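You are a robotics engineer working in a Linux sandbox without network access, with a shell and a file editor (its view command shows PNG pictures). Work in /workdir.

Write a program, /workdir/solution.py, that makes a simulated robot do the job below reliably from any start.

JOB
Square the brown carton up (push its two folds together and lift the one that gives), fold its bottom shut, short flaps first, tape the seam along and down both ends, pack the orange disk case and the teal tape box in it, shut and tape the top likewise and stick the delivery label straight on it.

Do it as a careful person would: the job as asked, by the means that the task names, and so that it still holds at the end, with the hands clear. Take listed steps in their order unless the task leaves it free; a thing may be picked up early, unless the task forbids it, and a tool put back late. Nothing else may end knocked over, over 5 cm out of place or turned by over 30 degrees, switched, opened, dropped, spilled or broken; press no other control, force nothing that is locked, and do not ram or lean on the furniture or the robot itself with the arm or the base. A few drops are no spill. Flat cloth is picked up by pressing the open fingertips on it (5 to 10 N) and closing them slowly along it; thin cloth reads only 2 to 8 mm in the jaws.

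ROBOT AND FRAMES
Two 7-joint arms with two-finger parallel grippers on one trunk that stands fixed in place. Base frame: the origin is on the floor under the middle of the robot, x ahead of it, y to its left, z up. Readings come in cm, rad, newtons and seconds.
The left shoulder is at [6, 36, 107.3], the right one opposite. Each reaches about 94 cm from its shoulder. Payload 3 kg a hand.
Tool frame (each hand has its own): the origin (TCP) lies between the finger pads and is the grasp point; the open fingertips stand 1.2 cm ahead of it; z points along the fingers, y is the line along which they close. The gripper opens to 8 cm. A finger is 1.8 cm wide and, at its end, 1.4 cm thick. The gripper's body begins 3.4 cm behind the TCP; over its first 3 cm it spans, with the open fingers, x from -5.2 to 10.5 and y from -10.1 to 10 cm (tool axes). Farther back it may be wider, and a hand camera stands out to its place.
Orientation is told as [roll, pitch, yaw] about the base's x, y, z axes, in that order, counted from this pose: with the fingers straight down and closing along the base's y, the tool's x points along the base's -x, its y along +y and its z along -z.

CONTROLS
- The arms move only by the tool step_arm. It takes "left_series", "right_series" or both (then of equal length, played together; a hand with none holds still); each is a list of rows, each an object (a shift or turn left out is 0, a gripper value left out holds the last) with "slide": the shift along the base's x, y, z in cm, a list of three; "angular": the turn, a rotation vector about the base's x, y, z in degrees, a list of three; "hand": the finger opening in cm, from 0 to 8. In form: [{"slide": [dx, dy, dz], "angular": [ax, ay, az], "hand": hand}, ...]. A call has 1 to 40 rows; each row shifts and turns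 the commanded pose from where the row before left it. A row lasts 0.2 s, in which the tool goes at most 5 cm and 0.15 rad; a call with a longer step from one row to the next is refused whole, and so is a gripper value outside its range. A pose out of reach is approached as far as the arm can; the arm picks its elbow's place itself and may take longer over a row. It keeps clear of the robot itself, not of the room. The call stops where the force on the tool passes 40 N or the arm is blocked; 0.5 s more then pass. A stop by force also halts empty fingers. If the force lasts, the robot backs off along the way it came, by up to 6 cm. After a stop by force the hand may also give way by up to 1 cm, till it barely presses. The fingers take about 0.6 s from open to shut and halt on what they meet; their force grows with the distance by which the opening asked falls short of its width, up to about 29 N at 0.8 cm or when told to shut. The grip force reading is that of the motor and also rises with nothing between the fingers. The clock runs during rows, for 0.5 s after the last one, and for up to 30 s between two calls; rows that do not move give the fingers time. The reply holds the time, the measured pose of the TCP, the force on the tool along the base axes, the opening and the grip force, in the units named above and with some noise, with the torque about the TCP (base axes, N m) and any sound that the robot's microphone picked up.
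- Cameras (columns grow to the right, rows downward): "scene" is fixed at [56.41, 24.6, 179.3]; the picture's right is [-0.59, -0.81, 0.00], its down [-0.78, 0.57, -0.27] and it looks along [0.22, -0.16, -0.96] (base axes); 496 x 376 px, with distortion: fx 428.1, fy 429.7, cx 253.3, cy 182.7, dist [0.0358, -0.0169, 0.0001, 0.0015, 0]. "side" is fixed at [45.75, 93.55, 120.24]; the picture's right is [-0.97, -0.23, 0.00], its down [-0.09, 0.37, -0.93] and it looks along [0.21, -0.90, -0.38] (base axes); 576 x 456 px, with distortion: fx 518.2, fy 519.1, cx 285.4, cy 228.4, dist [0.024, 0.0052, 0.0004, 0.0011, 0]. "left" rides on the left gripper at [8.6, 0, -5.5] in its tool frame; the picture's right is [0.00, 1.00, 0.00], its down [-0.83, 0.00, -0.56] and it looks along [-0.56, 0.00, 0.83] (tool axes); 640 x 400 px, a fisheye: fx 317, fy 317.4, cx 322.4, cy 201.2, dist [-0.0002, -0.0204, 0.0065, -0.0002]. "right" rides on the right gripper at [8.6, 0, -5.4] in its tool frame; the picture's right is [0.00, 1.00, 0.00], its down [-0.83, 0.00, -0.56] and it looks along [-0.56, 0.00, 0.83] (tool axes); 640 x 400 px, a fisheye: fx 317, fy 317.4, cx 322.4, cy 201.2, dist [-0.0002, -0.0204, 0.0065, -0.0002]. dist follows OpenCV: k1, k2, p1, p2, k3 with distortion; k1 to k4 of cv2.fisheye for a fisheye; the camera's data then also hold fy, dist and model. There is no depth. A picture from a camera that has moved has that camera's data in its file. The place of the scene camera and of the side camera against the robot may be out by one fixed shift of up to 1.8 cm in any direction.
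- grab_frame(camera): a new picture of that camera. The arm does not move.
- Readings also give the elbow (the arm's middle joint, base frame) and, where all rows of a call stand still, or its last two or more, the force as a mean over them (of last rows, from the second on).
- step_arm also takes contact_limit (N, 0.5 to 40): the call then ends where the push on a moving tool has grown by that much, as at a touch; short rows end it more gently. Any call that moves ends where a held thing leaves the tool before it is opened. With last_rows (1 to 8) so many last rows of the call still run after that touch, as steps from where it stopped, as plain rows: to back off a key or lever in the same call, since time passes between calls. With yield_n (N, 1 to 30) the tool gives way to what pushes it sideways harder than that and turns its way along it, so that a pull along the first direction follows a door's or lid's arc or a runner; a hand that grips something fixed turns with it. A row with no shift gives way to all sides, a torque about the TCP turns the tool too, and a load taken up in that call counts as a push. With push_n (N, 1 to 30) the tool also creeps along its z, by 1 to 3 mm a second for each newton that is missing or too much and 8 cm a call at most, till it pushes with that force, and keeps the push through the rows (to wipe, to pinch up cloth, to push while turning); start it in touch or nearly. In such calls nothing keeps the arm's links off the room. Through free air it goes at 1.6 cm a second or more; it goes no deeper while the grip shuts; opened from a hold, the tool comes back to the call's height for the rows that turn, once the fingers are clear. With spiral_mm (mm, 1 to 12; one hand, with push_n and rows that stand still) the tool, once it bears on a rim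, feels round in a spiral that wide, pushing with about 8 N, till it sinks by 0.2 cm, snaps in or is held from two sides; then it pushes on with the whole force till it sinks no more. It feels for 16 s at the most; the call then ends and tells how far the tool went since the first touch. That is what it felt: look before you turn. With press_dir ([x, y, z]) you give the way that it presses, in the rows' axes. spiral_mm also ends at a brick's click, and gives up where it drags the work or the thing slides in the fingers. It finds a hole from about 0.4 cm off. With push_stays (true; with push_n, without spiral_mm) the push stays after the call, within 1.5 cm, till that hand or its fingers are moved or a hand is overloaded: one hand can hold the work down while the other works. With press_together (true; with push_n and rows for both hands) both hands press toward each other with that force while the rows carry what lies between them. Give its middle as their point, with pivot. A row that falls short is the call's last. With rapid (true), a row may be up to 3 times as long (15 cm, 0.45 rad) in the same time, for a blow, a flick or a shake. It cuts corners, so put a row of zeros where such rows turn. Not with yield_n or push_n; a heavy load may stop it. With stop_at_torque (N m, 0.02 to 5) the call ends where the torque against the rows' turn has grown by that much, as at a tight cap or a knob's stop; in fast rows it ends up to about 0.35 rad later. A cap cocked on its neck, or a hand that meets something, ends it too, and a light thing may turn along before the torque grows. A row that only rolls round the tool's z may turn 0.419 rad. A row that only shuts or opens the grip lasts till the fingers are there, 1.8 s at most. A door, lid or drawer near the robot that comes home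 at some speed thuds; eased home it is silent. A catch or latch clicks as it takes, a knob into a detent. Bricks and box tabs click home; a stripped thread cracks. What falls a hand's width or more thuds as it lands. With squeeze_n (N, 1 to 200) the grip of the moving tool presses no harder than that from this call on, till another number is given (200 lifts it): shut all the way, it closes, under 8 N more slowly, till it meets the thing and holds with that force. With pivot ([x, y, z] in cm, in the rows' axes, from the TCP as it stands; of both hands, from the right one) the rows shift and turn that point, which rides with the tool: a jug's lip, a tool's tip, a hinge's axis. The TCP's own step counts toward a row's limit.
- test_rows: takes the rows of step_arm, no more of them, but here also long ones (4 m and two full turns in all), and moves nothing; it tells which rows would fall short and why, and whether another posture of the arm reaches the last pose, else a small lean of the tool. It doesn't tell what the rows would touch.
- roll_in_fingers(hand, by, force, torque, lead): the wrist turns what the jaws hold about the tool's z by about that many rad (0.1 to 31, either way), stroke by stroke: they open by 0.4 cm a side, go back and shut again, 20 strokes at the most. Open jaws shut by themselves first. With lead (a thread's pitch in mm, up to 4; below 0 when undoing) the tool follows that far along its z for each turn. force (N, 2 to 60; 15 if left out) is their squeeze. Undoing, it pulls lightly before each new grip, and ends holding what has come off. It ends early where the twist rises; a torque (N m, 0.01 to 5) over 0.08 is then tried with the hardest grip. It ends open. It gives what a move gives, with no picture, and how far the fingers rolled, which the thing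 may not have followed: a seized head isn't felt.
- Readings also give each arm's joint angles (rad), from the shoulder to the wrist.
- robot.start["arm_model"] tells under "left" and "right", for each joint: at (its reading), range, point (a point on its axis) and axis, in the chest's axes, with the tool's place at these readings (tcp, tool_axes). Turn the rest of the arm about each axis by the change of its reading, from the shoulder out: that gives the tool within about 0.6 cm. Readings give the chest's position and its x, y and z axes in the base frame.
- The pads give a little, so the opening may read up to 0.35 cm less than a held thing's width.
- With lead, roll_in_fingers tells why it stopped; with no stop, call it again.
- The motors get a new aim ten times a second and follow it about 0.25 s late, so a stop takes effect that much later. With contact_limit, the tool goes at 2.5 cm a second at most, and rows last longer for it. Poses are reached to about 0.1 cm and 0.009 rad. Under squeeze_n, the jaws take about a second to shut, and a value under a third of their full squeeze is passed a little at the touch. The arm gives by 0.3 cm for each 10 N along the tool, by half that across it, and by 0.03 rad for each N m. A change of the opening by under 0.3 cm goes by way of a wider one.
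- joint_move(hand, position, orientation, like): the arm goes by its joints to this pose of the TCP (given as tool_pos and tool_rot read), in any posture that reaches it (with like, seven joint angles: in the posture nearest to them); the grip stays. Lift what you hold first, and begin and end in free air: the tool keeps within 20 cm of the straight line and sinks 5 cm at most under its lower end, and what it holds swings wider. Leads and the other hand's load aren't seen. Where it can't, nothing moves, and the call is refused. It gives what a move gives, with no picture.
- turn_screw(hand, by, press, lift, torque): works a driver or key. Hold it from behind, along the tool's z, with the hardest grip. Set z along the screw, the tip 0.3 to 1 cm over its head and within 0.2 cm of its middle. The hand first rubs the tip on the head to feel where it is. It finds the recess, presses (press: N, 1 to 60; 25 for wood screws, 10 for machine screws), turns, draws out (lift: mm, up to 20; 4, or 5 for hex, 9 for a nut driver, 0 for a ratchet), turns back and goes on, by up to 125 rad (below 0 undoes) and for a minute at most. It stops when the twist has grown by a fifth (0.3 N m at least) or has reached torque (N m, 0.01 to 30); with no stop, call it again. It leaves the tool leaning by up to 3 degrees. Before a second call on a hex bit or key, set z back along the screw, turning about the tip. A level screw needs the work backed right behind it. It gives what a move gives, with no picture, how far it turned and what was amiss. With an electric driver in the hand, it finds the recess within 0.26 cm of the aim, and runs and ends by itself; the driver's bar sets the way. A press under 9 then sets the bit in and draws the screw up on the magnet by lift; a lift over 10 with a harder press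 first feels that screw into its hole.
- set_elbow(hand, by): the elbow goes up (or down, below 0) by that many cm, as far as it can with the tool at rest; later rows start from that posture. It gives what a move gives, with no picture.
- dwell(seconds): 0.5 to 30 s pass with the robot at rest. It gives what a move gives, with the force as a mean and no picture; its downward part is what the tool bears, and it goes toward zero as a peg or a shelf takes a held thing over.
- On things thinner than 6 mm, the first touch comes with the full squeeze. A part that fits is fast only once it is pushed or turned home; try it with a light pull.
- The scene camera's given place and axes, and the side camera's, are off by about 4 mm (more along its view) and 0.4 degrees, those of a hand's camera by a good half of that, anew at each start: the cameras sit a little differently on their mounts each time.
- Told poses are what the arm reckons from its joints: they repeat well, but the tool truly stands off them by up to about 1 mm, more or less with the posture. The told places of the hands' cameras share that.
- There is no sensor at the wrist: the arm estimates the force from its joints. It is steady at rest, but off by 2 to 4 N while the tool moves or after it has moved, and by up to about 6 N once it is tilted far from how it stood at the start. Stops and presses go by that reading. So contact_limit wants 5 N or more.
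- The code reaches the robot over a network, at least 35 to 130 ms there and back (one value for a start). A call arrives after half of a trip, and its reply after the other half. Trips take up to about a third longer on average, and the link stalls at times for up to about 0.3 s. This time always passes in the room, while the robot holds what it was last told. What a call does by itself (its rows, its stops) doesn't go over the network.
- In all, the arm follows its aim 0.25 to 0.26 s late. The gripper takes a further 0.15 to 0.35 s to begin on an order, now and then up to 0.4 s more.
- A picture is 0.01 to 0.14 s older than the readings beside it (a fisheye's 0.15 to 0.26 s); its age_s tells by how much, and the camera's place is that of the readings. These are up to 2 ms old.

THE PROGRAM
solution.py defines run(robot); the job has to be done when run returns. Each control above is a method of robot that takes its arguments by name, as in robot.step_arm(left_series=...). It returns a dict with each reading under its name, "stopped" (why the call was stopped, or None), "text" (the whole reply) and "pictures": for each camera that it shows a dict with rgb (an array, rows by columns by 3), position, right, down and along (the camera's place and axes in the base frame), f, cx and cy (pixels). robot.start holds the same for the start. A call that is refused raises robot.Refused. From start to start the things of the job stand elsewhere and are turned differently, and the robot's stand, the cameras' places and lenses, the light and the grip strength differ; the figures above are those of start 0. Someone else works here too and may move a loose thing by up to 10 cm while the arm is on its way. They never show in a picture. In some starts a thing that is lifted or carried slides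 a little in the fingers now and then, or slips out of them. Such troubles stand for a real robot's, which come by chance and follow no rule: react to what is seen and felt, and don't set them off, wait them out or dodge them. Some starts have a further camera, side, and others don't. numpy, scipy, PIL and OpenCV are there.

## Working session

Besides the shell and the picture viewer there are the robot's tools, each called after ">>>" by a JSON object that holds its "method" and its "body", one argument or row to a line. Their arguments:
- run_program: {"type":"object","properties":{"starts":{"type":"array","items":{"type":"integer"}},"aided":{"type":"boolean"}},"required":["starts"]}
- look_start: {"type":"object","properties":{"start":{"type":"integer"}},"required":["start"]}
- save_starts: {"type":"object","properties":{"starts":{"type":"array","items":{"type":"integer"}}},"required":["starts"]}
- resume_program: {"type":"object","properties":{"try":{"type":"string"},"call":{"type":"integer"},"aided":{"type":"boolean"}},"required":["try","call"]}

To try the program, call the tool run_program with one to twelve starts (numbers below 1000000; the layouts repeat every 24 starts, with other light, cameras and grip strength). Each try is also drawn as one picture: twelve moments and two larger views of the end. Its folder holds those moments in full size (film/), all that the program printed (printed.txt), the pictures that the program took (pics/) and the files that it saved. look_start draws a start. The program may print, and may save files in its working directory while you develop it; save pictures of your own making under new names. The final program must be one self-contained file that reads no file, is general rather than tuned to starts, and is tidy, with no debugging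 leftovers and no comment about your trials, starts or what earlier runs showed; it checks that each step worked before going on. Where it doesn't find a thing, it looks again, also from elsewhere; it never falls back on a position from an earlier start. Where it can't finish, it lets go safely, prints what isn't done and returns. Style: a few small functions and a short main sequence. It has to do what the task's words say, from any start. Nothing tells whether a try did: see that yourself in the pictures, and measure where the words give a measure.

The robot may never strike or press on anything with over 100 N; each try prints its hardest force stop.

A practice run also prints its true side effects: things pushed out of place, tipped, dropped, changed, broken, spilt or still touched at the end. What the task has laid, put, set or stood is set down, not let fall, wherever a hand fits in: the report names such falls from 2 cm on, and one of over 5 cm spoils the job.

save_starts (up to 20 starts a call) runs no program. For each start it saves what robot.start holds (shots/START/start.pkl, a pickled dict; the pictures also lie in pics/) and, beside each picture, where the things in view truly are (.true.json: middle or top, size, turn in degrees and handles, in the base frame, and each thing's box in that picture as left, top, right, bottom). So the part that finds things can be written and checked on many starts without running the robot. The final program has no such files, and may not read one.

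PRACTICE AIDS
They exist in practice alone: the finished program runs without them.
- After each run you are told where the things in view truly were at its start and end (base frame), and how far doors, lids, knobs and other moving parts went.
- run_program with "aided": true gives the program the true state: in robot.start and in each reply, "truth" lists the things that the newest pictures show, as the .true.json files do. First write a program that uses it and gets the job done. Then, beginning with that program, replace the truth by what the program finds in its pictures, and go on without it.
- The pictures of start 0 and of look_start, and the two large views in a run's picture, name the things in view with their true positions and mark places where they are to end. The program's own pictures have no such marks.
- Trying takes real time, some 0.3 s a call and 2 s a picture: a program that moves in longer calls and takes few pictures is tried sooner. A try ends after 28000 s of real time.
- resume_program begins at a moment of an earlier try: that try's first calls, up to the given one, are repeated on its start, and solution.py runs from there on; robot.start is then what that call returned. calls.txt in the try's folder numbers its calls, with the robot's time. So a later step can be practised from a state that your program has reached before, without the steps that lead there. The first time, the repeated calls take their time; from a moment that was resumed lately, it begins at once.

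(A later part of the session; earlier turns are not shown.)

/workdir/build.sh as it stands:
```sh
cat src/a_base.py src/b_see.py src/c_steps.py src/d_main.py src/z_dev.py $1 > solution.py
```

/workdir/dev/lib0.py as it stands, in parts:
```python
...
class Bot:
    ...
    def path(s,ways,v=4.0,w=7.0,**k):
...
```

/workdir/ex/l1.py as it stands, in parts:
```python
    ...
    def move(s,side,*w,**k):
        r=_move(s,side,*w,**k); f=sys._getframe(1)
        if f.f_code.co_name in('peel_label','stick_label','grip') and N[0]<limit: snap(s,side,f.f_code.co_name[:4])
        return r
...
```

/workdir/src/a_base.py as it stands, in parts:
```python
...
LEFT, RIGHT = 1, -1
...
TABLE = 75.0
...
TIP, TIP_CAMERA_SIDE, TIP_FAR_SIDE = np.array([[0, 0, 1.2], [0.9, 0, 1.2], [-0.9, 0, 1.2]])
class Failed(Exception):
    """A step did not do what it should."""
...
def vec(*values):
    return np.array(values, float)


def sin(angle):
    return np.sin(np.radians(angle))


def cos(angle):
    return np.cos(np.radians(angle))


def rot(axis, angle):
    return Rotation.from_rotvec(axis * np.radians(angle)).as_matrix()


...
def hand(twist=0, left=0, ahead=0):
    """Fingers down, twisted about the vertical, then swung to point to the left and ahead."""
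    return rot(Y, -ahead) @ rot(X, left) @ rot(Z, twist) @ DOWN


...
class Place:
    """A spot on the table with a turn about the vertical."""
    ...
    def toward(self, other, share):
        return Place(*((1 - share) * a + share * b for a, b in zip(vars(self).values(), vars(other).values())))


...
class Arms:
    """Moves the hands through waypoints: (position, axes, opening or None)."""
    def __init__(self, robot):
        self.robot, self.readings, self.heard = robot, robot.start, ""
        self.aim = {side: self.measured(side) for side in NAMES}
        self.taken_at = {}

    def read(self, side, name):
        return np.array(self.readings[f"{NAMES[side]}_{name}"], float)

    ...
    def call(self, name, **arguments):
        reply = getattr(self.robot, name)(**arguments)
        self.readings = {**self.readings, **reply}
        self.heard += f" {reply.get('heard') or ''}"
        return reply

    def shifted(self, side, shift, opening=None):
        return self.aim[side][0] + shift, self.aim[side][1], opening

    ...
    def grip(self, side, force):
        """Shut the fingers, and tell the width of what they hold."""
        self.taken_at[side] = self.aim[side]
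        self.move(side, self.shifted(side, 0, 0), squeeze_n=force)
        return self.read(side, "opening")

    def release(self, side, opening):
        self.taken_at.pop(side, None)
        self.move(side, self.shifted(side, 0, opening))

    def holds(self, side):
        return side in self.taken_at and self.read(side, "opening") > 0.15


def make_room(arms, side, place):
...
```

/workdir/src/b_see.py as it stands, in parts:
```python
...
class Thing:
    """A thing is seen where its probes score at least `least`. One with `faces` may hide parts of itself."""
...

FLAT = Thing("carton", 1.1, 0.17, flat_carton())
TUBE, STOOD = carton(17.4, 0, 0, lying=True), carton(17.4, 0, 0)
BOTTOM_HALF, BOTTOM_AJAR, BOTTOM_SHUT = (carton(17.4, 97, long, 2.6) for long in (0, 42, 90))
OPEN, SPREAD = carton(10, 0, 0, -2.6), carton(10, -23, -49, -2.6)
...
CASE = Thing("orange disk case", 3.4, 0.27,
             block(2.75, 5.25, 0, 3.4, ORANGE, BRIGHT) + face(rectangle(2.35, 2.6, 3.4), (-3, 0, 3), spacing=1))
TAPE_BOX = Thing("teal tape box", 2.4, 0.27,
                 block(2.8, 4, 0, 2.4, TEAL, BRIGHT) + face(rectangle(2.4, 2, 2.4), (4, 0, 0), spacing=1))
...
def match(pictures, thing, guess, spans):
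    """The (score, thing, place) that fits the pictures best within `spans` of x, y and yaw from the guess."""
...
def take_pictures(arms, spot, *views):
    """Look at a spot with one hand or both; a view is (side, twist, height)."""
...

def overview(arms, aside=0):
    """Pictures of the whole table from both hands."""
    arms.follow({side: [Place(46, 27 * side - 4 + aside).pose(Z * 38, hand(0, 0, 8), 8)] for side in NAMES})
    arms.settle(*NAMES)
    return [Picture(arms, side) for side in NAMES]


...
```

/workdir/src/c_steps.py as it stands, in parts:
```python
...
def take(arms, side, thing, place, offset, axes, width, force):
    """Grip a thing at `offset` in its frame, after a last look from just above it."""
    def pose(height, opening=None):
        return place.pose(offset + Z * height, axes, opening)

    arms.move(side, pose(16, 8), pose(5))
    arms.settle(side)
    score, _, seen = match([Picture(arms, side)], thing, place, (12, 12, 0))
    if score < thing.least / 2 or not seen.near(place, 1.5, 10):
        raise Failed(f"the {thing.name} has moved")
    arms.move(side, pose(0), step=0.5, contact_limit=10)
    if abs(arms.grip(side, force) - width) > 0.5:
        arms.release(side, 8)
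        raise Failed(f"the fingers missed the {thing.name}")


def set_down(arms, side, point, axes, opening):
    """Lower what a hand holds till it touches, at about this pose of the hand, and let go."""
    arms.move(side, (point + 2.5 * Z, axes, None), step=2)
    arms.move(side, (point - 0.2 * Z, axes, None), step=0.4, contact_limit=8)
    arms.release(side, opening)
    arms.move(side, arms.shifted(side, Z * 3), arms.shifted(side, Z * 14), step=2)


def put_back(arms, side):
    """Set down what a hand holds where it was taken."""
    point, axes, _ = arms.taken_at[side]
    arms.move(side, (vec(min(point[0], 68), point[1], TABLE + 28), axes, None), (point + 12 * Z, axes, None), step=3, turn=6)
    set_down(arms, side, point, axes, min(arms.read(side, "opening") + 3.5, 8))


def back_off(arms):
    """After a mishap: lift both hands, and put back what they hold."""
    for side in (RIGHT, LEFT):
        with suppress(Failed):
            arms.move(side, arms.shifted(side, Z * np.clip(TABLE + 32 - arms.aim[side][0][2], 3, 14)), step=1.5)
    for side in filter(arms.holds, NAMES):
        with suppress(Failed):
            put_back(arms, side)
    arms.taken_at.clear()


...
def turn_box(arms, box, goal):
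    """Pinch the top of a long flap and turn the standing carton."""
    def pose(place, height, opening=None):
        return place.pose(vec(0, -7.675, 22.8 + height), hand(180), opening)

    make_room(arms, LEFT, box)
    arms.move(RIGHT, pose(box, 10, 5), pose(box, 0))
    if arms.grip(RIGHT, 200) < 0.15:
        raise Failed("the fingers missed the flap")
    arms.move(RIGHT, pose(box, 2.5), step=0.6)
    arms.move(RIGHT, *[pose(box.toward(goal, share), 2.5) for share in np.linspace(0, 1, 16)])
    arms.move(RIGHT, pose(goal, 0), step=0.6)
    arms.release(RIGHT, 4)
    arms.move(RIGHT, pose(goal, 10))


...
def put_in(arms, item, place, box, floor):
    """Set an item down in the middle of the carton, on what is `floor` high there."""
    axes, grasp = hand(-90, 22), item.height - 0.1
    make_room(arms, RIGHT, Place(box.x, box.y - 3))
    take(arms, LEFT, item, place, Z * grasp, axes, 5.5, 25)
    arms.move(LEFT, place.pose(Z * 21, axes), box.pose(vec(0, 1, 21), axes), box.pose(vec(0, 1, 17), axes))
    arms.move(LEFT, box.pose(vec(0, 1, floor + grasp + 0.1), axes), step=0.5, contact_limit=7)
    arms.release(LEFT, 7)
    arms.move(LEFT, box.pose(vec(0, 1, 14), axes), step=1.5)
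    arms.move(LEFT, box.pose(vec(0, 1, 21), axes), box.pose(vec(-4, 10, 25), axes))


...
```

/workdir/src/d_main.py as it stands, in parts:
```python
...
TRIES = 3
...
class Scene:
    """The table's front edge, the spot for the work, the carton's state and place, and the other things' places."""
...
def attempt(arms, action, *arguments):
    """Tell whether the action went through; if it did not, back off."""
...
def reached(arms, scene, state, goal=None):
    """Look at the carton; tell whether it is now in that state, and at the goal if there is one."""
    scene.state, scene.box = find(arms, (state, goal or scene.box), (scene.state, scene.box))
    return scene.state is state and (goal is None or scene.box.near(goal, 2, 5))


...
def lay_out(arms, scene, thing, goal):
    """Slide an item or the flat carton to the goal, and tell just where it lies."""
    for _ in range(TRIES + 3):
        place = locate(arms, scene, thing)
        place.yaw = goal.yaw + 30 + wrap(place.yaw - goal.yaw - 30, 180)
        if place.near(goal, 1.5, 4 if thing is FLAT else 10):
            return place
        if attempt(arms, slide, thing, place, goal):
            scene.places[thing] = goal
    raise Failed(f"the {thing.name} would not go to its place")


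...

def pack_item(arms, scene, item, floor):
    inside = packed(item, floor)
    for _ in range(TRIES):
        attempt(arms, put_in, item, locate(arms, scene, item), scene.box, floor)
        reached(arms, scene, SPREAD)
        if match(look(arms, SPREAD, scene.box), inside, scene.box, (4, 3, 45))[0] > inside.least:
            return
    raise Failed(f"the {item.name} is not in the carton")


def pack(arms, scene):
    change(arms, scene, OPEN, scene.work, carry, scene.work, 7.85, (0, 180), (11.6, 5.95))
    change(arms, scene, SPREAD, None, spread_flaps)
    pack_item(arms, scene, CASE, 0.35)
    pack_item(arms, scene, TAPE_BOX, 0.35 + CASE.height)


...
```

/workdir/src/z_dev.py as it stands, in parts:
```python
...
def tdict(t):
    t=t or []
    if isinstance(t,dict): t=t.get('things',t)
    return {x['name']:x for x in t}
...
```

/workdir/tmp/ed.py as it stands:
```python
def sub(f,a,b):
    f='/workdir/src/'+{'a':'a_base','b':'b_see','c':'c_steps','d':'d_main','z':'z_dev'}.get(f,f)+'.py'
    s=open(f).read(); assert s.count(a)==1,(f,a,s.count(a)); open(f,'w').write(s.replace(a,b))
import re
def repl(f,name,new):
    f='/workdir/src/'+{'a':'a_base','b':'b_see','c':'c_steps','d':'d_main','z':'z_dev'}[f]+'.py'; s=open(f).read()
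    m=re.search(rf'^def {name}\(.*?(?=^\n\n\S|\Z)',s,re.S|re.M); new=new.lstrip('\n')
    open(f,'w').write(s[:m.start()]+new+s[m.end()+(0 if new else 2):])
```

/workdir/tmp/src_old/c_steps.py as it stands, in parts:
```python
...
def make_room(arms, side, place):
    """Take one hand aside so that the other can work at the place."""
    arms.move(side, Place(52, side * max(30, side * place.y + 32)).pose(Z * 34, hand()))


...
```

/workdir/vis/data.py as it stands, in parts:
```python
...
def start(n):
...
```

```bash
cd /workdir; for s in 25 26 27 28 29 30 31 32 33 34 36 43; do echo "$s: $(grep -E ' IN | STUCK|tail' runs/045_start$s/looks.txt | awk '{if($1=="tail")printf "%s ",substr($3,1,1); else printf "| %s %s e%s,%s,%s z%s ",$3,$7,$9,$10,$11,$13}')"; done; echo; sed -n '/SPREAD/,$p' runs/045_start43/looks.txt | cut -c1-110 | head -24; grep -E "^#21[3-9]" runs/045_start43/moves.txt | cut -c1-100,145-230; tail -5 runs/045_start43/printed.txt;  tail -8 runs/045_start28/printed.txt
```

```text
25: T T | IN s0.39 e-0.0,0.0,-1 z2.3 | IN s0.66 e-0.2,-0.2,0 z5.1 T T | STUCK_LABEL s0.41 e-0.1,-0.1,-1 z10.0 
26: T T | IN s0.38 e-0.1,-0.1,1 z2.1 | IN s0.63 e-0.3,-0.0,-1 z5.0 T T | STUCK_LABEL s0.38 e-0.1,0.0,-0 z10.0 
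27: T T | IN s0.20 e-0.2,0.8,-4 z2.3 | IN s0.42 e-0.0,-0.1,0 z5.2 T T | STUCK_LABEL s0.41 e-0.1,0.0,-0 z10.0 
28: T T | IN s0.06 e8.9,-30.4,-77 z1.7 | IN s0.29 e-0.0,-0.0,-2 z2.3 | IN s0.53 e-0.1,-0.1,-0 z5.2 T T | STUCK_LABEL s0.55 e-0.0,-0.2,-1 z10.0 
29: T T | IN s0.34 e0.0,-0.1,0 z2.3 | IN s0.56 e0.0,-0.0,1 z5.2 T T | STUCK_LABEL s0.54 e0.0,0.1,-0 z10.0 
30: T T | IN s0.25 e-0.2,0.4,-1 z2.3 | IN s0.46 e0.1,-0.0,0 z5.2 T T | STUCK_LABEL s0.48 e0.1,0.0,-0 z10.0 
31: T T | IN s0.22 e-0.2,0.1,-0 z2.3 | IN s0.46 e-0.1,-0.2,-1 z5.2 T T | STUCK_LABEL s0.35 e-0.0,-0.3,0 z10.0 
32: T T | IN s0.22 e-0.1,0.2,-2 z2.3 | IN s0.45 e-0.1,-0.2,0 z5.2 T T | STUCK_LABEL s0.44 e0.0,0.0,-1 z10.0 
33: T T | IN s0.36 e-0.1,0.1,-0 z2.1 | IN s0.62 e-0.1,-0.0,-0 z5.0 T T | STUCK_LABEL s0.45 e-0.1,0.1,-0 z10.0 
34: T T | IN s0.26 e-0.2,0.1,0 z2.3 | IN s0.53 e-0.1,-0.2,-1 z5.2 T T | STUCK_LABEL s0.50 e-0.0,-0.1,-0 z10.0 
36: T T | IN s0.26 e-0.1,0.0,-0 z2.3 | IN s0.51 e-0.0,-0.1,0 z5.2 T T | STUCK_LABEL s0.50 e-0.0,-0.0,-1 z10.0 
43: T T | IN s0.34 e-0.1,-0.3,-0 z2.1 | IN s0.16 e2.1,-22.5,-42 z1.2 T T | STUCK_LABEL s0.45 e-0.1,0.2,-0 z10.0 

18 #182 SPREAD 64.8 0.4 -1 s0.64 e -0.0 -0.0 -0 z 5.00 th 87.4 Kb=90 fb=90 lb=95 rb=96 Kt=-49 ft=-50 lt=-22 rt
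      OPEN 62.2 -0.8 -1 s0.40 
19 #186 CASE 59.6 54.2 88 s0.45 e -0.2 0.1 -0 z 1.7
20 #190 CASE 59.7 54.2 84 s0.63 e -0.1 0.1 -4 z 1.7
21 #202 SPREAD 64.9 0.4 -1 s0.63 e 0.1 -0.0 -0 z 5.00 th 87.4 Kb=90 fb=90 lb=95 rb=96 Kt=-49 ft=-50 lt=-22 rt=
      SPREAD 64.9 0.4 -1 s0.63 
22 #206 IN 64.7 0.8 -1 s0.34 e -0.1 -0.3 -0 z 2.1
23 #210 TAPE_BOX 59.4 43.2 89 s0.74 e -0.2 -0.1 -0 z 1.2
24 #214 TAPE_BOX 59.6 43.3 89 s0.80 e 0.0 -0.0 0 z 1.2
25 #224 SPREAD 64.9 0.4 -1 s0.64 e 0.1 -0.0 -0 z 5.00 th 87.4 Kb=90 fb=90 lb=95 rb=96 Kt=-49 ft=-50 lt=-22 rt=
      SPREAD 64.9 0.4 -1 s0.64 
26 #228 IN 64.4 -0.2 2 s0.16 e 2.1 -22.5 -42 z 1.2
27 #237 TOP_HALF 64.5 0.3 -1 s0.60 e -0.2 -0.1 -0 z 5.00 th 87.4 Kb=90 fb=90 lb=95 rb=96 Kt=-48 ft=-46 lt=100 
      SPREAD 64.6 0.4 0 s0.51 
28 #246 TOP_AJAR 64.5 0.1 -1 s0.59 e -0.1 -0.3 -0 z 5.00 th 87.4 Kb=90 fb=90 lb=95 rb=96 Kt=36 ft=36 lt=100 rt
      TOP_HALF 64.5 0.6 0 s0.47 
29 #253 GUN 73.6 -29.9 -3 s0.68 e 0.1 -0.4 -0 z 2.9
30 #256 GUN 74.0 -29.8 -3 s0.68 e 0.4 -0.4 -0 z 2.9
31 #289 TOP_SHUT 64.8 0.4 0 s0.50 e -0.2 -0.0 -0 z 5.00 th 87.4 Kb=90 fb=90 lb=95 rb=95 Kt=90 ft=90 lt=99 rt=9
      TOP_AJAR 64.9 0.4 0 s0.45 
   tail 1 True
   tail -1 True
32 #303 LABEL 85.6 36.7 -28 s0.62 e -0.3 -0.0 -0 z 7.5
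33 #347 TOP_SHUT 64.8 0.4 1 s0.55 e -0.2 -0.0 -0 z 5.00 th 87.4 Kb=90 fb=90 lb=95 rb=95 Kt=90 ft=90 lt=99 rt=9
#213 take:450 t483.6 | l p[59.4 43.18 82.25] F[-0.9 0.7 -1.2] o7.98 g0 | r p[51.96 -34.61 109.04] F[
#215 take:454 t486.5 | l p[59.4 43.23 77.27] F[-0.5 0.2 0.4] o7.98 g0 | r p[51.96 -34.62 109.05] F[1
#216 take:455 t488.3 | l p[59.39 43.21 77.24] F[-1.0 0.1 0.1] o5.49 g22 | r p[51.96 -34.62 109.05] F
#217 put_in:688 t492.2 | l p[63.79 9.7 95.97] F[0.4 -3.8 2.1] o2.01 g0 | r p[51.97 -34.9 108.9] F[0.(left hand): the held thing left the tool; the commanded pose is now the measured one
#218 back_off:479 t493.1 | l p[63.84 10.12 95.98] F[-0.5 -1.1 0.0] o0.0 g5 | r p[51.92 -34.63 111.99
#219 back_off:479 t495.4 | l p[63.74 10.11 107.04] F[-0.7 -0.7 0.0] o0.0 g4 | r p[51.91 -34.63 112.0
put_in: stopped in row 17 (left hand): the held thing left the tool; the commanded pose is now the measured one
   at #217 ['put_in:688', 'move:152']
put_in: stopped in row 12 (left hand): the held thing left the tool; the commanded pose is now the measured one
   at #203 ['put_in:688', 'move:152']
tape_seam: stopped in row 11 (right hand): the held thing left the tool; the commanded pose is now the measured one
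   at #293 ['tape_seam:675', 'move:152']
```

```bash
cd /workdir && sed -n '/SPREAD/,$p' runs/045_start28/looks.txt | grep -v '^   ' | cut -c1-90; grep -E "^#(20[0-5]|29[0-5]) " runs/045_start28/moves.txt | cut -c1-220; grep -A22 "^#293" runs/045_start28/texts.txt | grep -v -E "joint|elbow|chest" | cut -c1-200
```

```text
19 #192 SPREAD 65.0 -7.3 -1 s0.63 e 0.0 -0.2 -0 z 5.00 th 87.4 Kb=90 fb=90 lb=95 rb=94 Kt=
20 #196 CASE 59.8 25.0 88 s0.57 e 0.0 -0.0 -1 z 1.7
21 #200 CASE 59.7 25.0 89 s0.68 e -0.1 0.0 -0 z 1.7
22 #210 SPREAD 65.1 -7.4 -1 s0.63 e 0.1 -0.3 -0 z 5.00 th 87.4 Kb=90 fb=90 lb=95 rb=94 Kt=
23 #214 IN 69.4 -9.9 -1 s0.06 e 8.9 -30.4 -77 z 1.7
24 #218 CASE 60.5 20.4 75 s0.57 e -0.0 -0.1 -1 z 1.7
25 #222 CASE 60.5 20.5 75 s0.70 e 0.0 0.0 -1 z 1.7
26 #234 SPREAD 65.1 -7.3 -1 s0.64 e 0.1 -0.2 -0 z 5.00 th 87.4 Kb=90 fb=90 lb=90 rb=94 Kt=
27 #238 IN 65.1 -6.3 -3 s0.29 e -0.0 -0.0 -2 z 2.3
28 #242 TAPE_BOX 59.9 35.4 92 s0.76 e -0.0 -0.1 0 z 1.2
29 #246 TAPE_BOX 60.0 35.5 92 s0.79 e 0.1 -0.0 0 z 1.2
30 #258 SPREAD 65.1 -7.3 -1 s0.69 e 0.2 -0.2 -0 z 5.00 th 87.4 Kb=90 fb=90 lb=90 rb=94 Kt=
31 #262 IN 64.9 -6.5 -1 s0.53 e -0.1 -0.1 -0 z 5.2
32 #271 TOP_HALF 64.8 -7.3 -0 s0.63 e -0.0 -0.1 -0 z 4.99 th 87.4 Kb=90 fb=90 lb=90 rb=94 
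33 #280 TOP_AJAR 64.8 -7.7 -0 s0.61 e 0.0 -0.4 -0 z 4.99 th 87.4 Kb=90 fb=90 lb=90 rb=94 K
34 #287 GUN 65.7 -48.8 1 s0.67 e -0.0 -0.5 -0 z 2.9
35 #290 GUN 65.6 -48.6 1 s0.67 e -0.1 -0.4 -0 z 2.9
36 #300 TOP_SHUT 64.7 -7.7 -1 s0.47 e -0.1 -0.4 -1 z 4.99 th 87.4 Kb=90 fb=90 lb=90 rb=94 
37 #307 GUN 63.9 -50.6 -2 s0.67 e 0.0 -0.5 0 z 2.9
38 #310 GUN 63.9 -50.5 -2 s0.68 e 0.1 -0.4 0 z 2.9
39 #343 TOP_SHUT 64.7 -7.3 -0 s0.54 e -0.2 -0.1 -0 z 4.99 th 87.4 Kb=90 fb=90 lb=90 rb=94 
40 #357 LABEL 86.9 8.2 13 s0.63 e -0.1 -0.1 -0 z 7.5
41 #362 TOP_SHUT 64.6 -7.4 -0 s0.54 e -0.2 -0.1 -0 z 4.99 th 87.4 Kb=90 fb=90 lb=90 rb=94 
42 #372 TOP_SHUT 65.1 -11.1 -0 s0.53 e -0.1 -0.1 -0 z 4.99 th 87.4 Kb=90 fb=90 lb=90 rb=94
43 #376 LABEL 86.9 8.1 13 s0.63 e -0.1 -0.2 -0 z 7.5
44 #420 TOP_SHUT 65.1 -11.1 -1 s0.58 e -0.2 -0.2 -0 z 5.00 th 87.4 Kb=90 fb=90 lb=90 rb=94
45 #424 STUCK_LABEL 65.2 -7.4 -1 s0.55 e -0.0 -0.2 -1 z 10.0
#201 take:454 t459.2 | l p[59.81 24.94 78.3] F[-0.5 0.9 -0.3] o7.99 g0 | r p[51.99 -42.35 109.06] F[-0.8 -1.3 -0.8] o7.96 g0  
#202 take:455 t461.1 | l p[59.8 24.94 78.28] F[-0.3 -0.4 -2.2] o5.47 g26 | r p[51.99 -42.34 109.06] F[-0.3 -0.2 -0.5] o7.96 g0  
#203 put_in:688 t464.0 | l p[61.92 11.4 96.02] F[0.4 1.5 -2.2] o0.0 g20 | r p[51.97 -42.35 109.07] F[-1.7 -1.4 -1.6] o7.96 g0 thud stopped in row 12 (left hand): the held thing left the tool; the commanded pose is now th
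#204 back_off:479 t465.0 | l p[61.92 11.49 95.97] F[0.0 1.6 -1.6] o0.0 g20 | r p[51.97 -42.38 112.08] F[-0.2 -2.0 1.7] o7.96 g0  
#205 back_off:479 t467.2 | l p[61.97 11.5 106.97] F[-0.5 2.2 -2.1] o0.0 g20 | r p[51.99 -42.38 112.08] F[0.3 -0.8 -1.0] o7.96 g0  
#291 take:454 t620.0 | l p[51.98 29.94 109.04] F[1.5 -0.6 -1.7] o7.99 g0 | r p[66.62 -48.77 78.1] F[-0.1 -0.9 0.3] o7.99 g0  
#292 take:455 t622.1 | l p[51.99 29.93 109.03] F[1.4 0.7 -1.7] o7.99 g0 | r p[66.61 -48.73 78.09] F[0.0 -2.3 -1.1] o2.2 g26  
#293 tape_seam:675 t624.7 | l p[51.94 29.87 109.01] F[0.9 -0.6 -1.3] o7.99 g0 | r p[65.33 -41.23 99.75] F[-0.2 -1.4 -1.4] o0.0 g17  stopped in row 11 (right hand): the held thing left the tool; the commanded pose is now 
#294 back_off:479 t627.0 | l p[51.99 29.94 109.03] F[0.5 1.1 -1.0] o7.99 g0 | r p[65.37 -41.16 106.91] F[-1.0 -3.4 0.7] o0.0 g17  
#295 back_off:479 t628.2 | l p[51.97 29.96 112.05] F[1.1 1.0 -1.8] o7.99 g0 | r p[65.36 -41.15 106.93] F[-0.7 -0.4 0.2] o0.0 g17  
#293 time_s: 624.7
left_tool_pos: [51.94, 29.87, 109.01]
left_tool_rot: [0.002, 0.002, 0.0]
left_contact_force: [0.9, -0.6, -1.3]
left_wrist_torque: [0.14, 0.17, 0.09]
left_opening: 7.99
left_grip_force: 0.1
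right_tool_pos: [65.33, -41.23, 99.75]
right_tool_rot: [-0.003, -0.004, -0.001]
right_contact_force: [-0.2, -1.4, -1.4]
right_wrist_torque: [0.34, 0.08, -0.15]
right_opening: 0.0
right_grip_force: 16.8
stopped in row 11 (right hand): the held thing left the tool; the commanded pose is now the measured one
#294 time_s: 627.0
left_tool_pos: [51.99, 29.94, 109.03]
```

```bash
cd /workdir && cat tmp/looks.py; python3 tmp/looks.py tmp/o.png 4 0.55 runs/045_start27/look*_IN.pkl runs/045_start43/look26_IN.pkl runs/045_start28/look23_IN.pkl
```

```text
import pickle,cv2,numpy as np,sys
def load(f):
    pics,ex=pickle.load(open(f,'rb'))
    for p in pics:
        p['rgb']=cv2.imdecode(p['rgb'],1)
        for k in('position','right','down','along'): p[k]=np.array(p[k],float)
    return pics,ex
def sheet(out,ims,cols,scale):
    ims=[cv2.resize(i,None,fx=scale,fy=scale,interpolation=cv2.INTER_AREA) for i in ims]
    h=max(i.shape[0] for i in ims); w=max(i.shape[1] for i in ims)
    S=np.zeros((h*((len(ims)+cols-1)//cols),w*cols,3),np.uint8)
    for k,i in enumerate(ims): S[k//cols*h:k//cols*h+i.shape[0],k%cols*w:k%cols*w+i.shape[1]]=i
    cv2.imwrite(out,S)
if __name__=='__main__':
    ims=[]
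    for f in sys.argv[4:]:
        for p in load(f)[0]:
            if p['cam'] in('left','right'):
                i=p['rgb'][::-1,::-1,::-1].copy(); cv2.putText(i,f[5:]+' '+p['cam'],(3,392),0,0.55,(0,255,255),2); ims.append(i)
    sheet(sys.argv[1],ims,int(sys.argv[2]),float(sys.argv[3]))
```

View /workdir/tmp/o.png

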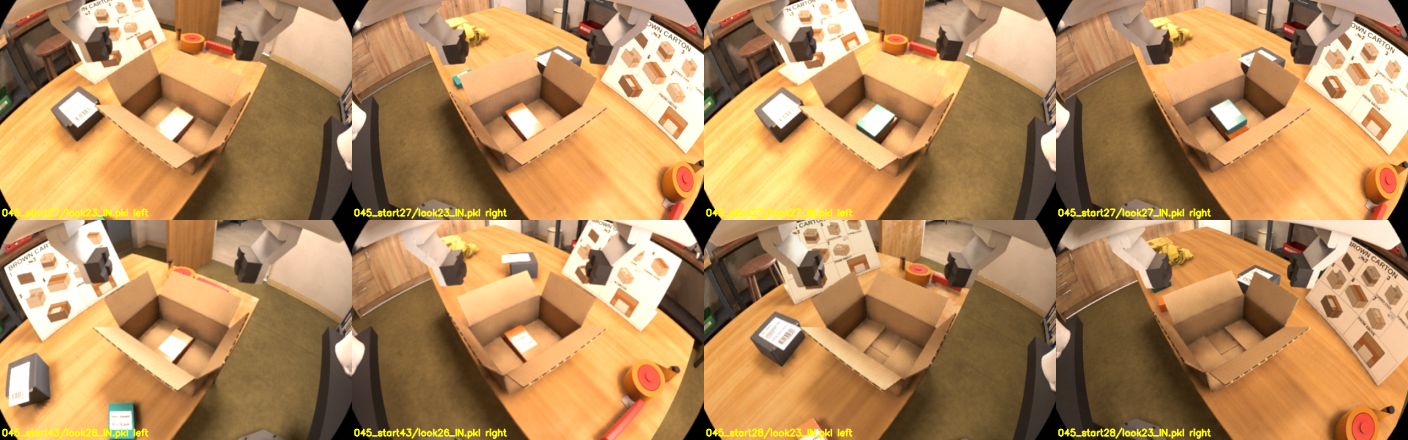

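```bash
cd /workdir && cp -r src tmp/src_045 && python3 - <<'E'
import sys; sys.path.insert(0,'tmp')
from ed import *
sub('a','        self.taken_at = {}\n','        self.held, self.homes = {}, {}\n')
sub('a','''        self.taken_at[side] = self.aim[side]
        self.move(side, self.shifted(side, 0, 0), squeeze_n=force)
        return self.read(side, "opening")

    def release(self, side, opening):
        self.taken_at.pop(side, None)
''','''        self.move(side, self.shifted(side, 0, 0), squeeze_n=force)
        return self.read(side, "opening")

    def keep(self, side, thing):
        """Note what a hand holds and where that belongs. A thing that slipped out before keeps its first home."""
        self.held[side] = thing
        self.homes.setdefault(thing, self.aim[side])

    def release(self, side, opening):
        self.homes.pop(self.held.pop(side, None), None)
''')
sub('a','side in self.taken_at and','side in self.held and')
sub('c','''        raise Failed(f"the fingers missed the {thing.name}")
''','''        raise Failed(f"the fingers missed the {thing.name}")
    arms.keep(side, thing)
''')
repl('c','set_down','')
repl('c','put_back','''
def put_back(arms, side):
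    """Take what a hand holds home, lower it till it touches and let go."""
    point, axes, _ = arms.homes[arms.held[side]]
    arms.move(side, (vec(min(point[0], 68), point[1], TABLE + 28), axes, None), (point + 12 * Z, axes, None),
              step=3, turn=6)
    arms.move(side, (point + 2.5 * Z, axes, None), step=2)
    arms.move(side, (point - 0.2 * Z, axes, None), step=0.4, contact_limit=8)
    arms.release(side, min(arms.read(side, "opening") + 3.5, 8))
    arms.move(side, arms.shifted(side, Z * 3), arms.shifted(side, Z * 14), step=2)
''')
sub('c','arms.taken_at.clear()','arms.held.clear()')
sub('c','''        raise Failed("the fingers missed the flap")
''','''        raise Failed("the fingers missed the flap")
    arms.keep(RIGHT, BOTTOM_HALF)
''')
repl('c','slide','''
def slide(arms, thing, start, goal, heading=0):
    """Press the fingertips on a thing and take it to the goal; there, small circles let it turn easily."""
    def pose(place, height):
        return place.pose(facing @ vec(-1, aside, height), facing @ hand(0, 0, 15), opening, TIP_CAMERA_SIDE)

    def circling(share):
        angle = 360 * circles * share
        return Place(goal.x + 1.5 * sin(angle), goal.y + 1.5 * (cos(angle) - 1), start.toward(goal, share).yaw)

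    if thing is FLAT:
        side, opening, aside, facing, per_circle = RIGHT, 8, -3, np.eye(3), 10
    else:
        side, opening, aside, facing, per_circle = LEFT, 2.5, 0, rot(Z, heading - start.yaw), 20
    circles = round(abs(goal.yaw - start.yaw) / per_circle + 0.3)
    make_room(arms, -side, goal)
    arms.move(side, pose(start, 17), pose(start, 2 * thing.height + 1))
    if not arms.move(side, pose(start, thing.height - 0.6), step=0.3, contact_limit=6):
        raise Failed("the fingertips met nothing")
    low = arms.aim[side][0][2] - pose(start, 0)[0][2] - 0.4
    way = [start, start, *map(circling, np.linspace(0, 1, 10 * circles + 2)), goal, goal]
    arms.move(side, *[pose(place, low) for place in way], step=1.2)
    arms.move(side, pose(goal, 20))
''')
sub('c','hand(-90, 22), item.height - 0.1','hand(-90, 22), item.height - 0.6')
repl('b','packed','')
sub('b','''def overview(arms, aside=0):''','''def lies_inside(arms, item, box, floor):
    """Whether the item is seen in the open carton, on its bottom or on what is `floor` high there."""
    make_room(arms, RIGHT, box)
    pictures = take_pictures(arms, Place(box.x + 7, box.y), (LEFT, 0, 24))
    return any(match(pictures, raised(item, height), box, (8, 5, 90))[0] > item.least for height in {CARD_THICKNESS, floor})


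def overview(arms, aside=0):''')
sub('b','''FLAT = Thing("carton", 1.1''','''def raised(item, height):
    return Thing(item.name, item.height + height, item.least, [(point + height * Z, *rest) for point, *rest in item.probes])


CARD_THICKNESS = 0.35
FLAT = Thing("carton", 1.1''')
repl('d','pack_item','''
def pack_item(arms, scene, item, floor):
    spot = scene.places[item]
    for _ in range(TRIES + 1):
        attempt(arms, put_in, item, lay_out(arms, scene, item, spot), scene.box, floor)
        reached(arms, scene, SPREAD)
        if lies_inside(arms, item, scene.box, floor):
            return
    raise Failed(f"the {item.name} is not in the carton")
''')
sub('d','''        if attempt(arms, slide, thing, place, goal):
''','''        if scene.state is SPREAD and place.y < scene.box.y + 26:
            scene.places[thing] = Place(place.x, scene.box.y + 29, place.yaw)
            attempt(arms, slide, thing, place, scene.places[thing], -90)
        elif attempt(arms, slide, thing, place, goal):
''')
sub('d','CASE, 0.35)','CASE, CARD_THICKNESS)')
sub('d','0.35 + CASE.height','CARD_THICKNESS + CASE.height')
E
grep -n -B3 -A3 "def raised" src/b_see.py; grep -n -A4 "arms.keep(side" src/c_steps.py; grep -E "^1[5-8] " runs/045_start43/looks.txt | cut -c1-60
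cat > ex/d1.py <<'E'

def truth(arms,name):
    T={}
    for c in ('scene','side','left'):
        with suppress(arms.robot.Refused): T.update(tdict(arms.call('grab_frame',camera=c).get('truth')))
    t=T.get(name); return t and (t['centre'],t['yaw'],t['tilt'])
DROPS={CASE:[44,30,22,19,16.5,14],TAPE_BOX:[26,20,17,15,12]}
_put=put_in
def put_in(arms,item,place,box,floor):
    if not DROPS[item]: return _put(arms,item,place,box,floor)
    y=DROPS[item].pop(0)
    axes, grasp = hand(-90, 22), item.height - 0.6
    make_room(arms, RIGHT, Place(box.x, box.y - 3))
    take(arms, LEFT, item, place, Z * grasp, axes, 5.5, 25)
    a,b=place.pose(Z * 21, axes), box.pose(vec(0, 1, 21), axes)
    sh=(a[0][1]-(box.y+y+11))/(a[0][1]-b[0][1]); m=(a[0]+(b[0]-a[0])*max(sh,0.01),b[1],None)
    with suppress(Failed): arms.move(LEFT,a,m,(m[0]+(b[0]-m[0])*0.2,b[1],8),b)
    arms.call('dwell',seconds=1)
    print('drop',y,item.name,truth(arms,item.name),flush=True)
    raise Failed('dropped')
def run(robot):
    global TRIES; TRIES=8
    arms=Arms(robot)
    scene=Scene(52,Place(65,0.5),SPREAD,Place(64.8,0.4,-1),{CASE:Place(59.6,54.2,88),TAPE_BOX:Place(59.4,43.2,89)})
    pack_item(arms, scene, CASE, CARD_THICKNESS)
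    pack_item(arms, scene, TAPE_BOX, CARD_THICKNESS + CASE.height)
E
sh build.sh ex/d1.py; python3 -c "import solution"; rm -f looks.txt moves.txt
```

```text
70-    return Thing("carton", top, 0.38, sum((face(corners, PLAIN) for corners in faces), []), faces)
71-
72-
73:def raised(item, height):
74-    return Thing(item.name, item.height + height, item.least, [(point + height * Z, *rest) for point, *rest in item.probes])
75-
76-
19:    arms.keep(side, thing)
20-
21-
22-def put_back(arms, side):
23-    """Take what a hand holds home, lower it till it touches and let go."""
15 #117 GUN 73.9 -29.9 -3 s0.69 e 0.2 -0.4 1 z 2.9
16 #151 BOTTOM_SHUT 65.5 0.2 3 s0.59 e -0.1 -0.2 0 z 12.40 t
17 #171 OPEN 64.7 0.4 -0 s0.67 e -0.1 -0.1 -0 z 4.99 th 87.4
18 #182 SPREAD 64.8 0.4 -1 s0.64 e -0.0 -0.0 -0 z 5.00 th 87
```

>>> {"method": "resume_program", "body": {
  "try": "045_start43",
  "call": 182,
  "aided": true
}}

```text
start 43: the program ran to its end; ended at 1708 s after 686 calls; force stops 0; side effects: none; picture: runs/046_start43/film.png
truly, at the start (base frame, cm): brown carton middle [69.7, 8.1, 75.2], turned -106.0 degrees; orange disk case middle [59.4, 28.9, 76.7], turned 31.0 degrees; brown carton inside top [65.7, 9.2, 82.8], turned -106.0 degrees; teal tape box middle [71.1, 27.8, 76.2], turned 166.0 degrees; delivery label middle [85.9, 36.7, 82.5], turned -118.0 degrees; brown carton back bottom flap middle [57.4, -4.0, 76.1], turned to 0.0 degrees (shut 90.0, open 0.0); brown carton right bottom flap middle [57.0, -7.0, 75.4], turned to -0.0 degrees (shut 90.0, open 0.0); brown carton back wall middle [65.7, -6.3, 76.1], turned to 178.0 degrees (shut 90.0, open 0.0); brown carton front bottom flap middle [61.4, 10.4, 75.2], turned to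 0.0 degrees (shut 90.0, open 0.0); brown carton left bottom flap middle [62.6, 13.2, 75.8], turned to 0.0 degrees (shut 90.0, open 0.0); label feeder middle [88.2, 35.5, 78.7], turned -118.0 degrees
truly, at the end (base frame, cm): brown carton middle [65.1, -7.3, 80.0], turned 180.0 degrees; orange disk case middle [64.9, 1.2, 77.1], turned 180.0 degrees; teal tape box middle [64.9, 1.2, 80.0], turned 179.0 degrees; delivery label middle [85.9, 36.7, 82.5], turned -118.0 degrees; brown carton right top flap middle [52.7, 0.4, 87.9], turned to -22.7 degrees (shut 90.0, open 0.0); brown carton back top flap middle [64.6, 10.9, 87.3], turned to -48.6 degrees (shut 90.0, open 0.0); brown carton front top flap middle [65.1, -10.2, 87.3], turned to -49.6 degrees (shut 90.0, open 0.0); brown carton left top flap middle [76.9, 0.4, 88.0], turned to -22.1 degrees (shut 90.0, open 0.0); brown carton right wall middle [54.1, 0.5, 80.0], turned to 87.4 degrees (shut 90.0, open 0.0); brown carton back wall middle [64.6, 8.1, 80.0], turned to 92.6 degrees (shut 90.0, open 0.0); brown carton right bottom flap middle [57.9, 0.6, 75.9], turned to 95.6 degrees (shut 90.0, open 0.0); brown carton left wall middle [75.5, 0.3, 80.0], turned to 87.4 degrees (shut 90.0, open 0.0); brown carton back bottom flap middle [64.5, 4.2, 75.2], turned to 90.4 degrees (shut 90.0, open 0.0); brown carton front bottom flap middle [65.1, -3.5, 75.2], turned to 90.4 degrees (shut 90.0, open 0.0); brown carton left bottom flap middle [71.7, 0.2, 75.9], turned to 95.1 degrees (shut 90.0, open 0.0); red tape gun middle [78.2, -28.4, 77.9], turned -3.0 degrees
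truly, parts that move: brown carton back bottom flap turns from 90 (shut) to 0 (open) degrees: 0 at the start, 0 to 90.5 on the way, 90.4 at the end; brown carton right bottom flap turns from 90 (shut) to 0 (open) degrees: -0 at the start, -0 to 166 on the way, 95.6 at the end; brown carton back wall turns from 90 (shut) to 0 (open) degrees: 178 at the start, 45 to 178 on the way, 92.6 at the end; brown carton front bottom flap turns from 90 (shut) to 0 (open) degrees: 0 at the start, -2 to 90.5 on the way, 90.4 at the end; brown carton left bottom flap turns from 90 (shut) to 0 (open) degrees: 0 at the start, 0 to 164.7 on the way, 95.1 at the end; brown carton left wall turns from 90 (shut) to 0 (open) degrees: 2 at the start, 2 to 135 on the way, 87.4 at the end; brown carton back top flap turns from 90 (shut) to 0 (open) degrees: 0 at the start, -98.2 to 1 on the way, -48.6 at the end; brown carton front top flap turns from 90 (shut) to 0 (open) degrees: 0 at the start, -100.1 to 0.9 on the way, -49.6 at the end
drop 44 orange disk case ([60.0, 51.2, 77.9], -3.0, 14)
put_in: dropped
   at #15 []
drop 30 orange disk case ([61.4, 35.2, 78.0], 178.0, 15)
put_in: dropped
   at #65 []
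drop 22 orange disk case ([61.8, 29.2, 76.7], -3.0, 0)
put_in: dropped
   at #133 []
slide: the fingertips met nothing
   at #164 []
drop 19 orange disk case ([59.8, 54.0, 76.7], -91.0, 0)
put_in: dropped
   at #204 []
drop 16.5 orange disk case ([62.7, 24.8, 76.7], 178.0, 0)
put_in: dropped
   at #230 []
drop 14 orange disk case ([62.9, 20.2, 76.7], 2.0, 0)
put_in: dropped
   at #288 []
put_in: stopped in row 8 (left hand): the held thing left the tool; the commanded pose is now the measured one
   at #342 ['put_in:1032', 'put_in:700', 'move:152']
drop 26 teal tape box ([61.3, 29.8, 76.2], -1.0, 0)
put_in: dropped
   at #409 []
drop 20 teal tape box ([61.5, 27.5, 76.2], 178.0, 0)
put_in: dropped
   at #454 []
drop 17 teal tape box ([62.0, 23.0, 76.2], -2.0, 0)
put_in: dropped
   at #503 []
drop 15 teal tape box ([62.2, 22.1, 76.2], 178.0, 0)
put_in: dropped
   at #561 []
drop 12 teal tape box ([62.5, 19.1, 76.2], -2.0, 0)
put_in: dropped
   at #619 []
```

```bash
cd /workdir && grep -v -E "SPREAD" runs/046_start43/looks.txt | awk '{printf "%s; ", $0} NR%3==0{print ""}' | tr -s ' ' | cut -c1-200 | head -50
```

```text
1 #4 CASE 59.7 54.1 87 s0.45 e -0.1 0.0 -1 z 1.7; 2 #8 CASE 59.7 54.2 84 s0.64 e -0.1 0.1 -4 z 1.7; 4 #31 IN 68.8 0.0 2 s0.12 e 8.5 -51.8 4 z 1.7; 
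5 #35 CASE 60.0 51.6 18 s0.31 e -0.3 -0.2 20 z 1.7; 6 #45 CASE 59.5 53.8 69 s0.51 e -0.2 -0.1 -1 z 1.7; 7 #54 CASE 59.7 54.2 89 s0.46 e -0.1 0.1 1 z 1.7; 
8 #58 CASE 59.7 54.1 89 s0.67 e -0.1 0.0 1 z 1.7; 10 #81 IN 68.9 -0.1 3 s0.13 e 7.5 -35.3 5 z 3.0; 11 #85 CASE 57.0 42.9 152 s0.19 e -4.4 7.7 -26 z 3.0; 
12 #89 CASE 61.5 35.0 -5 s0.28 e 0.1 -0.2 -3 z 3.0; 13 #93 CASE 62.0 34.9 -11 s0.41 e 0.6 -0.4 -9 z 3.0; 14 #103 CASE 59.7 52.4 157 s0.28 e -0.4 0.1 -20 z 1.7; 
15 #113 CASE 59.4 53.7 109 s0.52 e -0.2 -0.1 -0 z 1.7; 16 #122 CASE 59.5 54.3 89 s0.41 e -0.2 0.1 0 z 1.7; 17 #126 CASE 59.5 54.2 89 s0.65 e -0.2 -0.0 0 z 1.7; 
19 #149 IN 68.8 0.0 2 s0.14 e 7.0 -29.2 5 z 1.7; 20 #153 CASE 55.7 61.2 90 s0.22 e -6.1 32.0 -87 z 1.7; 21 #157 CASE 61.5 29.0 -4 s0.34 e -0.3 -0.2 -1 z 1.7; 
22 #161 CASE 61.6 29.1 -3 s0.53 e -0.2 -0.1 -0 z 1.7; 23 #170 CASE 66.1 21.1 177 s0.58 e -0.3 -0.1 0 z 1.7; 24 #174 CASE 66.2 21.1 177 s0.61 e -0.2 -0.1 -0 z 1.7; 
25 #183 CASE 66.4 29.2 177 s0.55 e -0.1 0.0 0 z 1.7; 26 #193 CASE 59.3 54.1 89 s0.46 e -0.2 0.0 0 z 1.7; 27 #197 CASE 58.9 54.6 93 s0.35 e -0.6 0.5 4 z 1.7; 
29 #215 IN 68.8 -0.1 3 s0.12 e 9.0 -54.1 -86 z 1.7; 30 #219 CASE 59.6 54.0 89 s0.46 e -0.2 0.0 0 z 1.7; 31 #223 CASE 59.2 54.4 90 s0.40 e -0.5 0.4 1 z 1.7; 
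33 #246 IN 68.8 -0.5 3 s0.12 e 6.1 -25.3 5 z 1.7; 34 #250 CASE 55.5 62.8 98 s0.17 e -7.2 38.0 -80 z 1.7; 35 #254 CASE 62.3 24.7 -8 s0.30 e -0.4 -0.1 -6 z 1.7; 
36 #258 CASE 62.5 24.7 -2 s0.55 e -0.2 -0.1 -0 z 1.7; 37 #267 CASE 62.5 29.2 178 s0.49 e -0.1 0.1 -0 z 1.7; 38 #277 CASE 59.2 54.1 85 s0.38 e -0.2 -0.1 -3 z 1.7; 
39 #281 CASE 58.9 54.6 87 s0.43 e -0.5 0.4 -1 z 1.7; 41 #304 IN 68.8 -0.6 2 s0.11 e 5.9 -20.8 -0 z 1.7; 42 #308 CASE 55.5 61.6 81 s0.19 e -7.4 41.4 79 z 1.7; 
43 #312 CASE 62.6 20.2 3 s0.25 e -0.3 -0.0 1 z 1.7; 44 #316 CASE 62.8 20.2 1 s0.61 e -0.1 0.0 -1 z 1.7; 45 #325 CASE 62.8 29.2 182 s0.47 e -0.2 0.0 -0 z 1.7; 
46 #335 CASE 59.4 54.3 91 s0.40 e -0.2 0.2 1 z 1.7; 47 #339 CASE 59.4 54.1 90 s0.67 e -0.2 -0.0 0 z 1.7; 49 #353 IN 68.8 -0.5 1 s0.11 e 9.5 -54.8 -90 z 1.7; 
50 #357 CASE 59.0 54.3 87 s0.36 e -0.3 0.0 -4 z 1.7; 51 #361 CASE 59.1 54.3 92 s0.66 e -0.1 0.0 1 z 1.7; 53 #377 IN 64.7 1.1 -0 s0.53 e -0.2 -0.1 -0 z 2.1; 
54 #381 TAPE_BOX 52.4 54.1 148 s0.14 e -7.0 -8.7 59 z 1.2; 55 #385 TAPE_BOX 59.1 62.5 -92 s0.31 e -0.3 -0.3 -1 z 1.2; 56 #389 TAPE_BOX 59.2 62.7 -92 s0.73 e -0.2 -0.1 -1 z 1.2; 
57 #398 TAPE_BOX 59.5 43.1 89 s0.74 e -0.1 -0.1 0 z 1.2; 58 #402 TAPE_BOX 59.6 43.3 89 s0.79 e 0.0 0.1 0 z 1.2; 60 #425 IN 67.4 1.4 -86 s0.23 e 6.1 -28.4 -85 z 1.2; 
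 IN 66.2 1.1 88 s0.23 ; 61 #429 TAPE_BOX 61.0 29.6 159 s0.38 e -0.3 -0.2 -20 z 1.2; 62 #433 TAPE_BOX 61.1 29.7 179 s0.70 e -0.2 -0.1 -0 z 1.2; 
63 #443 TAPE_BOX 59.4 43.0 89 s0.74 e -0.2 -0.1 -1 z 1.2; 64 #447 TAPE_BOX 59.6 43.1 90 s0.79 e 0.0 0.0 -0 z 1.2; 66 #470 IN 67.2 1.1 -90 s0.23 e 5.7 -26.4 -88 z 1.2; 
 IN 66.4 1.4 -85 s0.23 ; 67 #474 TAPE_BOX 52.4 54.2 149 s0.12 e -9.1 26.7 -29 z 1.2; 68 #478 TAPE_BOX 61.1 27.4 -4 s0.44 e -0.4 -0.1 -2 z 1.2; 
69 #482 TAPE_BOX 61.2 27.4 -2 s0.71 e -0.3 -0.1 -0 z 1.2; 70 #492 TAPE_BOX 59.3 43.0 90 s0.73 e -0.2 -0.0 0 z 1.2; 71 #496 TAPE_BOX 59.6 43.1 90 s0.79 e 0.1 0.1 0 z 1.2; 
73 #519 IN 67.7 1.2 91 s0.23 e 5.7 -21.8 -87 z 1.2; IN 66.3 1.2 91 s0.23 ; 74 #523 TAPE_BOX 52.3 54.2 149 s0.12 e -9.7 31.2 -29 z 1.2; 
75 #527 TAPE_BOX 61.5 22.8 -4 s0.38 e -0.5 -0.2 -2 z 1.2; 76 #531 TAPE_BOX 61.7 22.9 -1 s0.73 e -0.3 -0.1 1 z 1.2; 77 #540 TAPE_BOX 61.7 29.2 179 s0.71 e -0.3 -0.1 1 z 1.2; 
78 #550 TAPE_BOX 59.3 42.8 88 s0.74 e -0.2 -0.1 -1 z 1.2; 79 #554 TAPE_BOX 59.5 42.9 89 s0.79 e 0.0 0.0 0 z 1.2; 81 #577 IN 67.6 1.3 91 s0.22 e 5.4 -20.8 -87 z 1.2; 
 IN 66.1 1.2 90 s0.22 ; 82 #581 TAPE_BOX 51.9 56.3 40 s0.10 e -10.3 34.2 42 z 1.2; 83 #585 TAPE_BOX 61.9 21.9 -4 s0.38 e -0.3 -0.2 -2 z 1.2; 
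84 #589 TAPE_BOX 61.9 21.9 -2 s0.73 e -0.3 -0.2 -0 z 1.2; 85 #598 TAPE_BOX 61.9 29.4 179 s0.71 e -0.4 -0.1 1 z 1.2; 86 #608 TAPE_BOX 59.2 42.7 88 s0.73 e -0.2 -0.1 -1 z 1.2; 
87 #612 TAPE_BOX 59.5 42.9 89 s0.79 e 0.1 0.1 0 z 1.2; 89 #635 IN 67.2 1.1 -90 s0.23 e 4.7 -18.0 -88 z 1.2; IN 66.3 1.1 88 s0.23 ; 
90 #639 TAPE_BOX 52.4 55.1 147 s0.12 e -10.1 36.0 -31 z 1.2; 91 #643 TAPE_BOX 62.0 19.0 -3 s0.37 e -0.5 -0.1 -1 z 1.2; 92 #647 TAPE_BOX 62.3 19.0 -2 s0.75 e -0.2 -0.1 -0 z 1.2; 
93 #656 TAPE_BOX 62.1 29.2 179 s0.69 e -0.3 -0.1 1 z 1.2; 94 #666 TAPE_BOX 59.3 42.7 90 s0.73 e -0.3 -0.1 -0 z 1.2; 95 #670 TAPE_BOX 59.6 42.9 90 s0.79 e -0.0 0.1 -0 z 1.2; 
97 #686 IN 66.9 0.9 -5 s0.38 e 2.0 -0.3 -4 z 5.0; 
```

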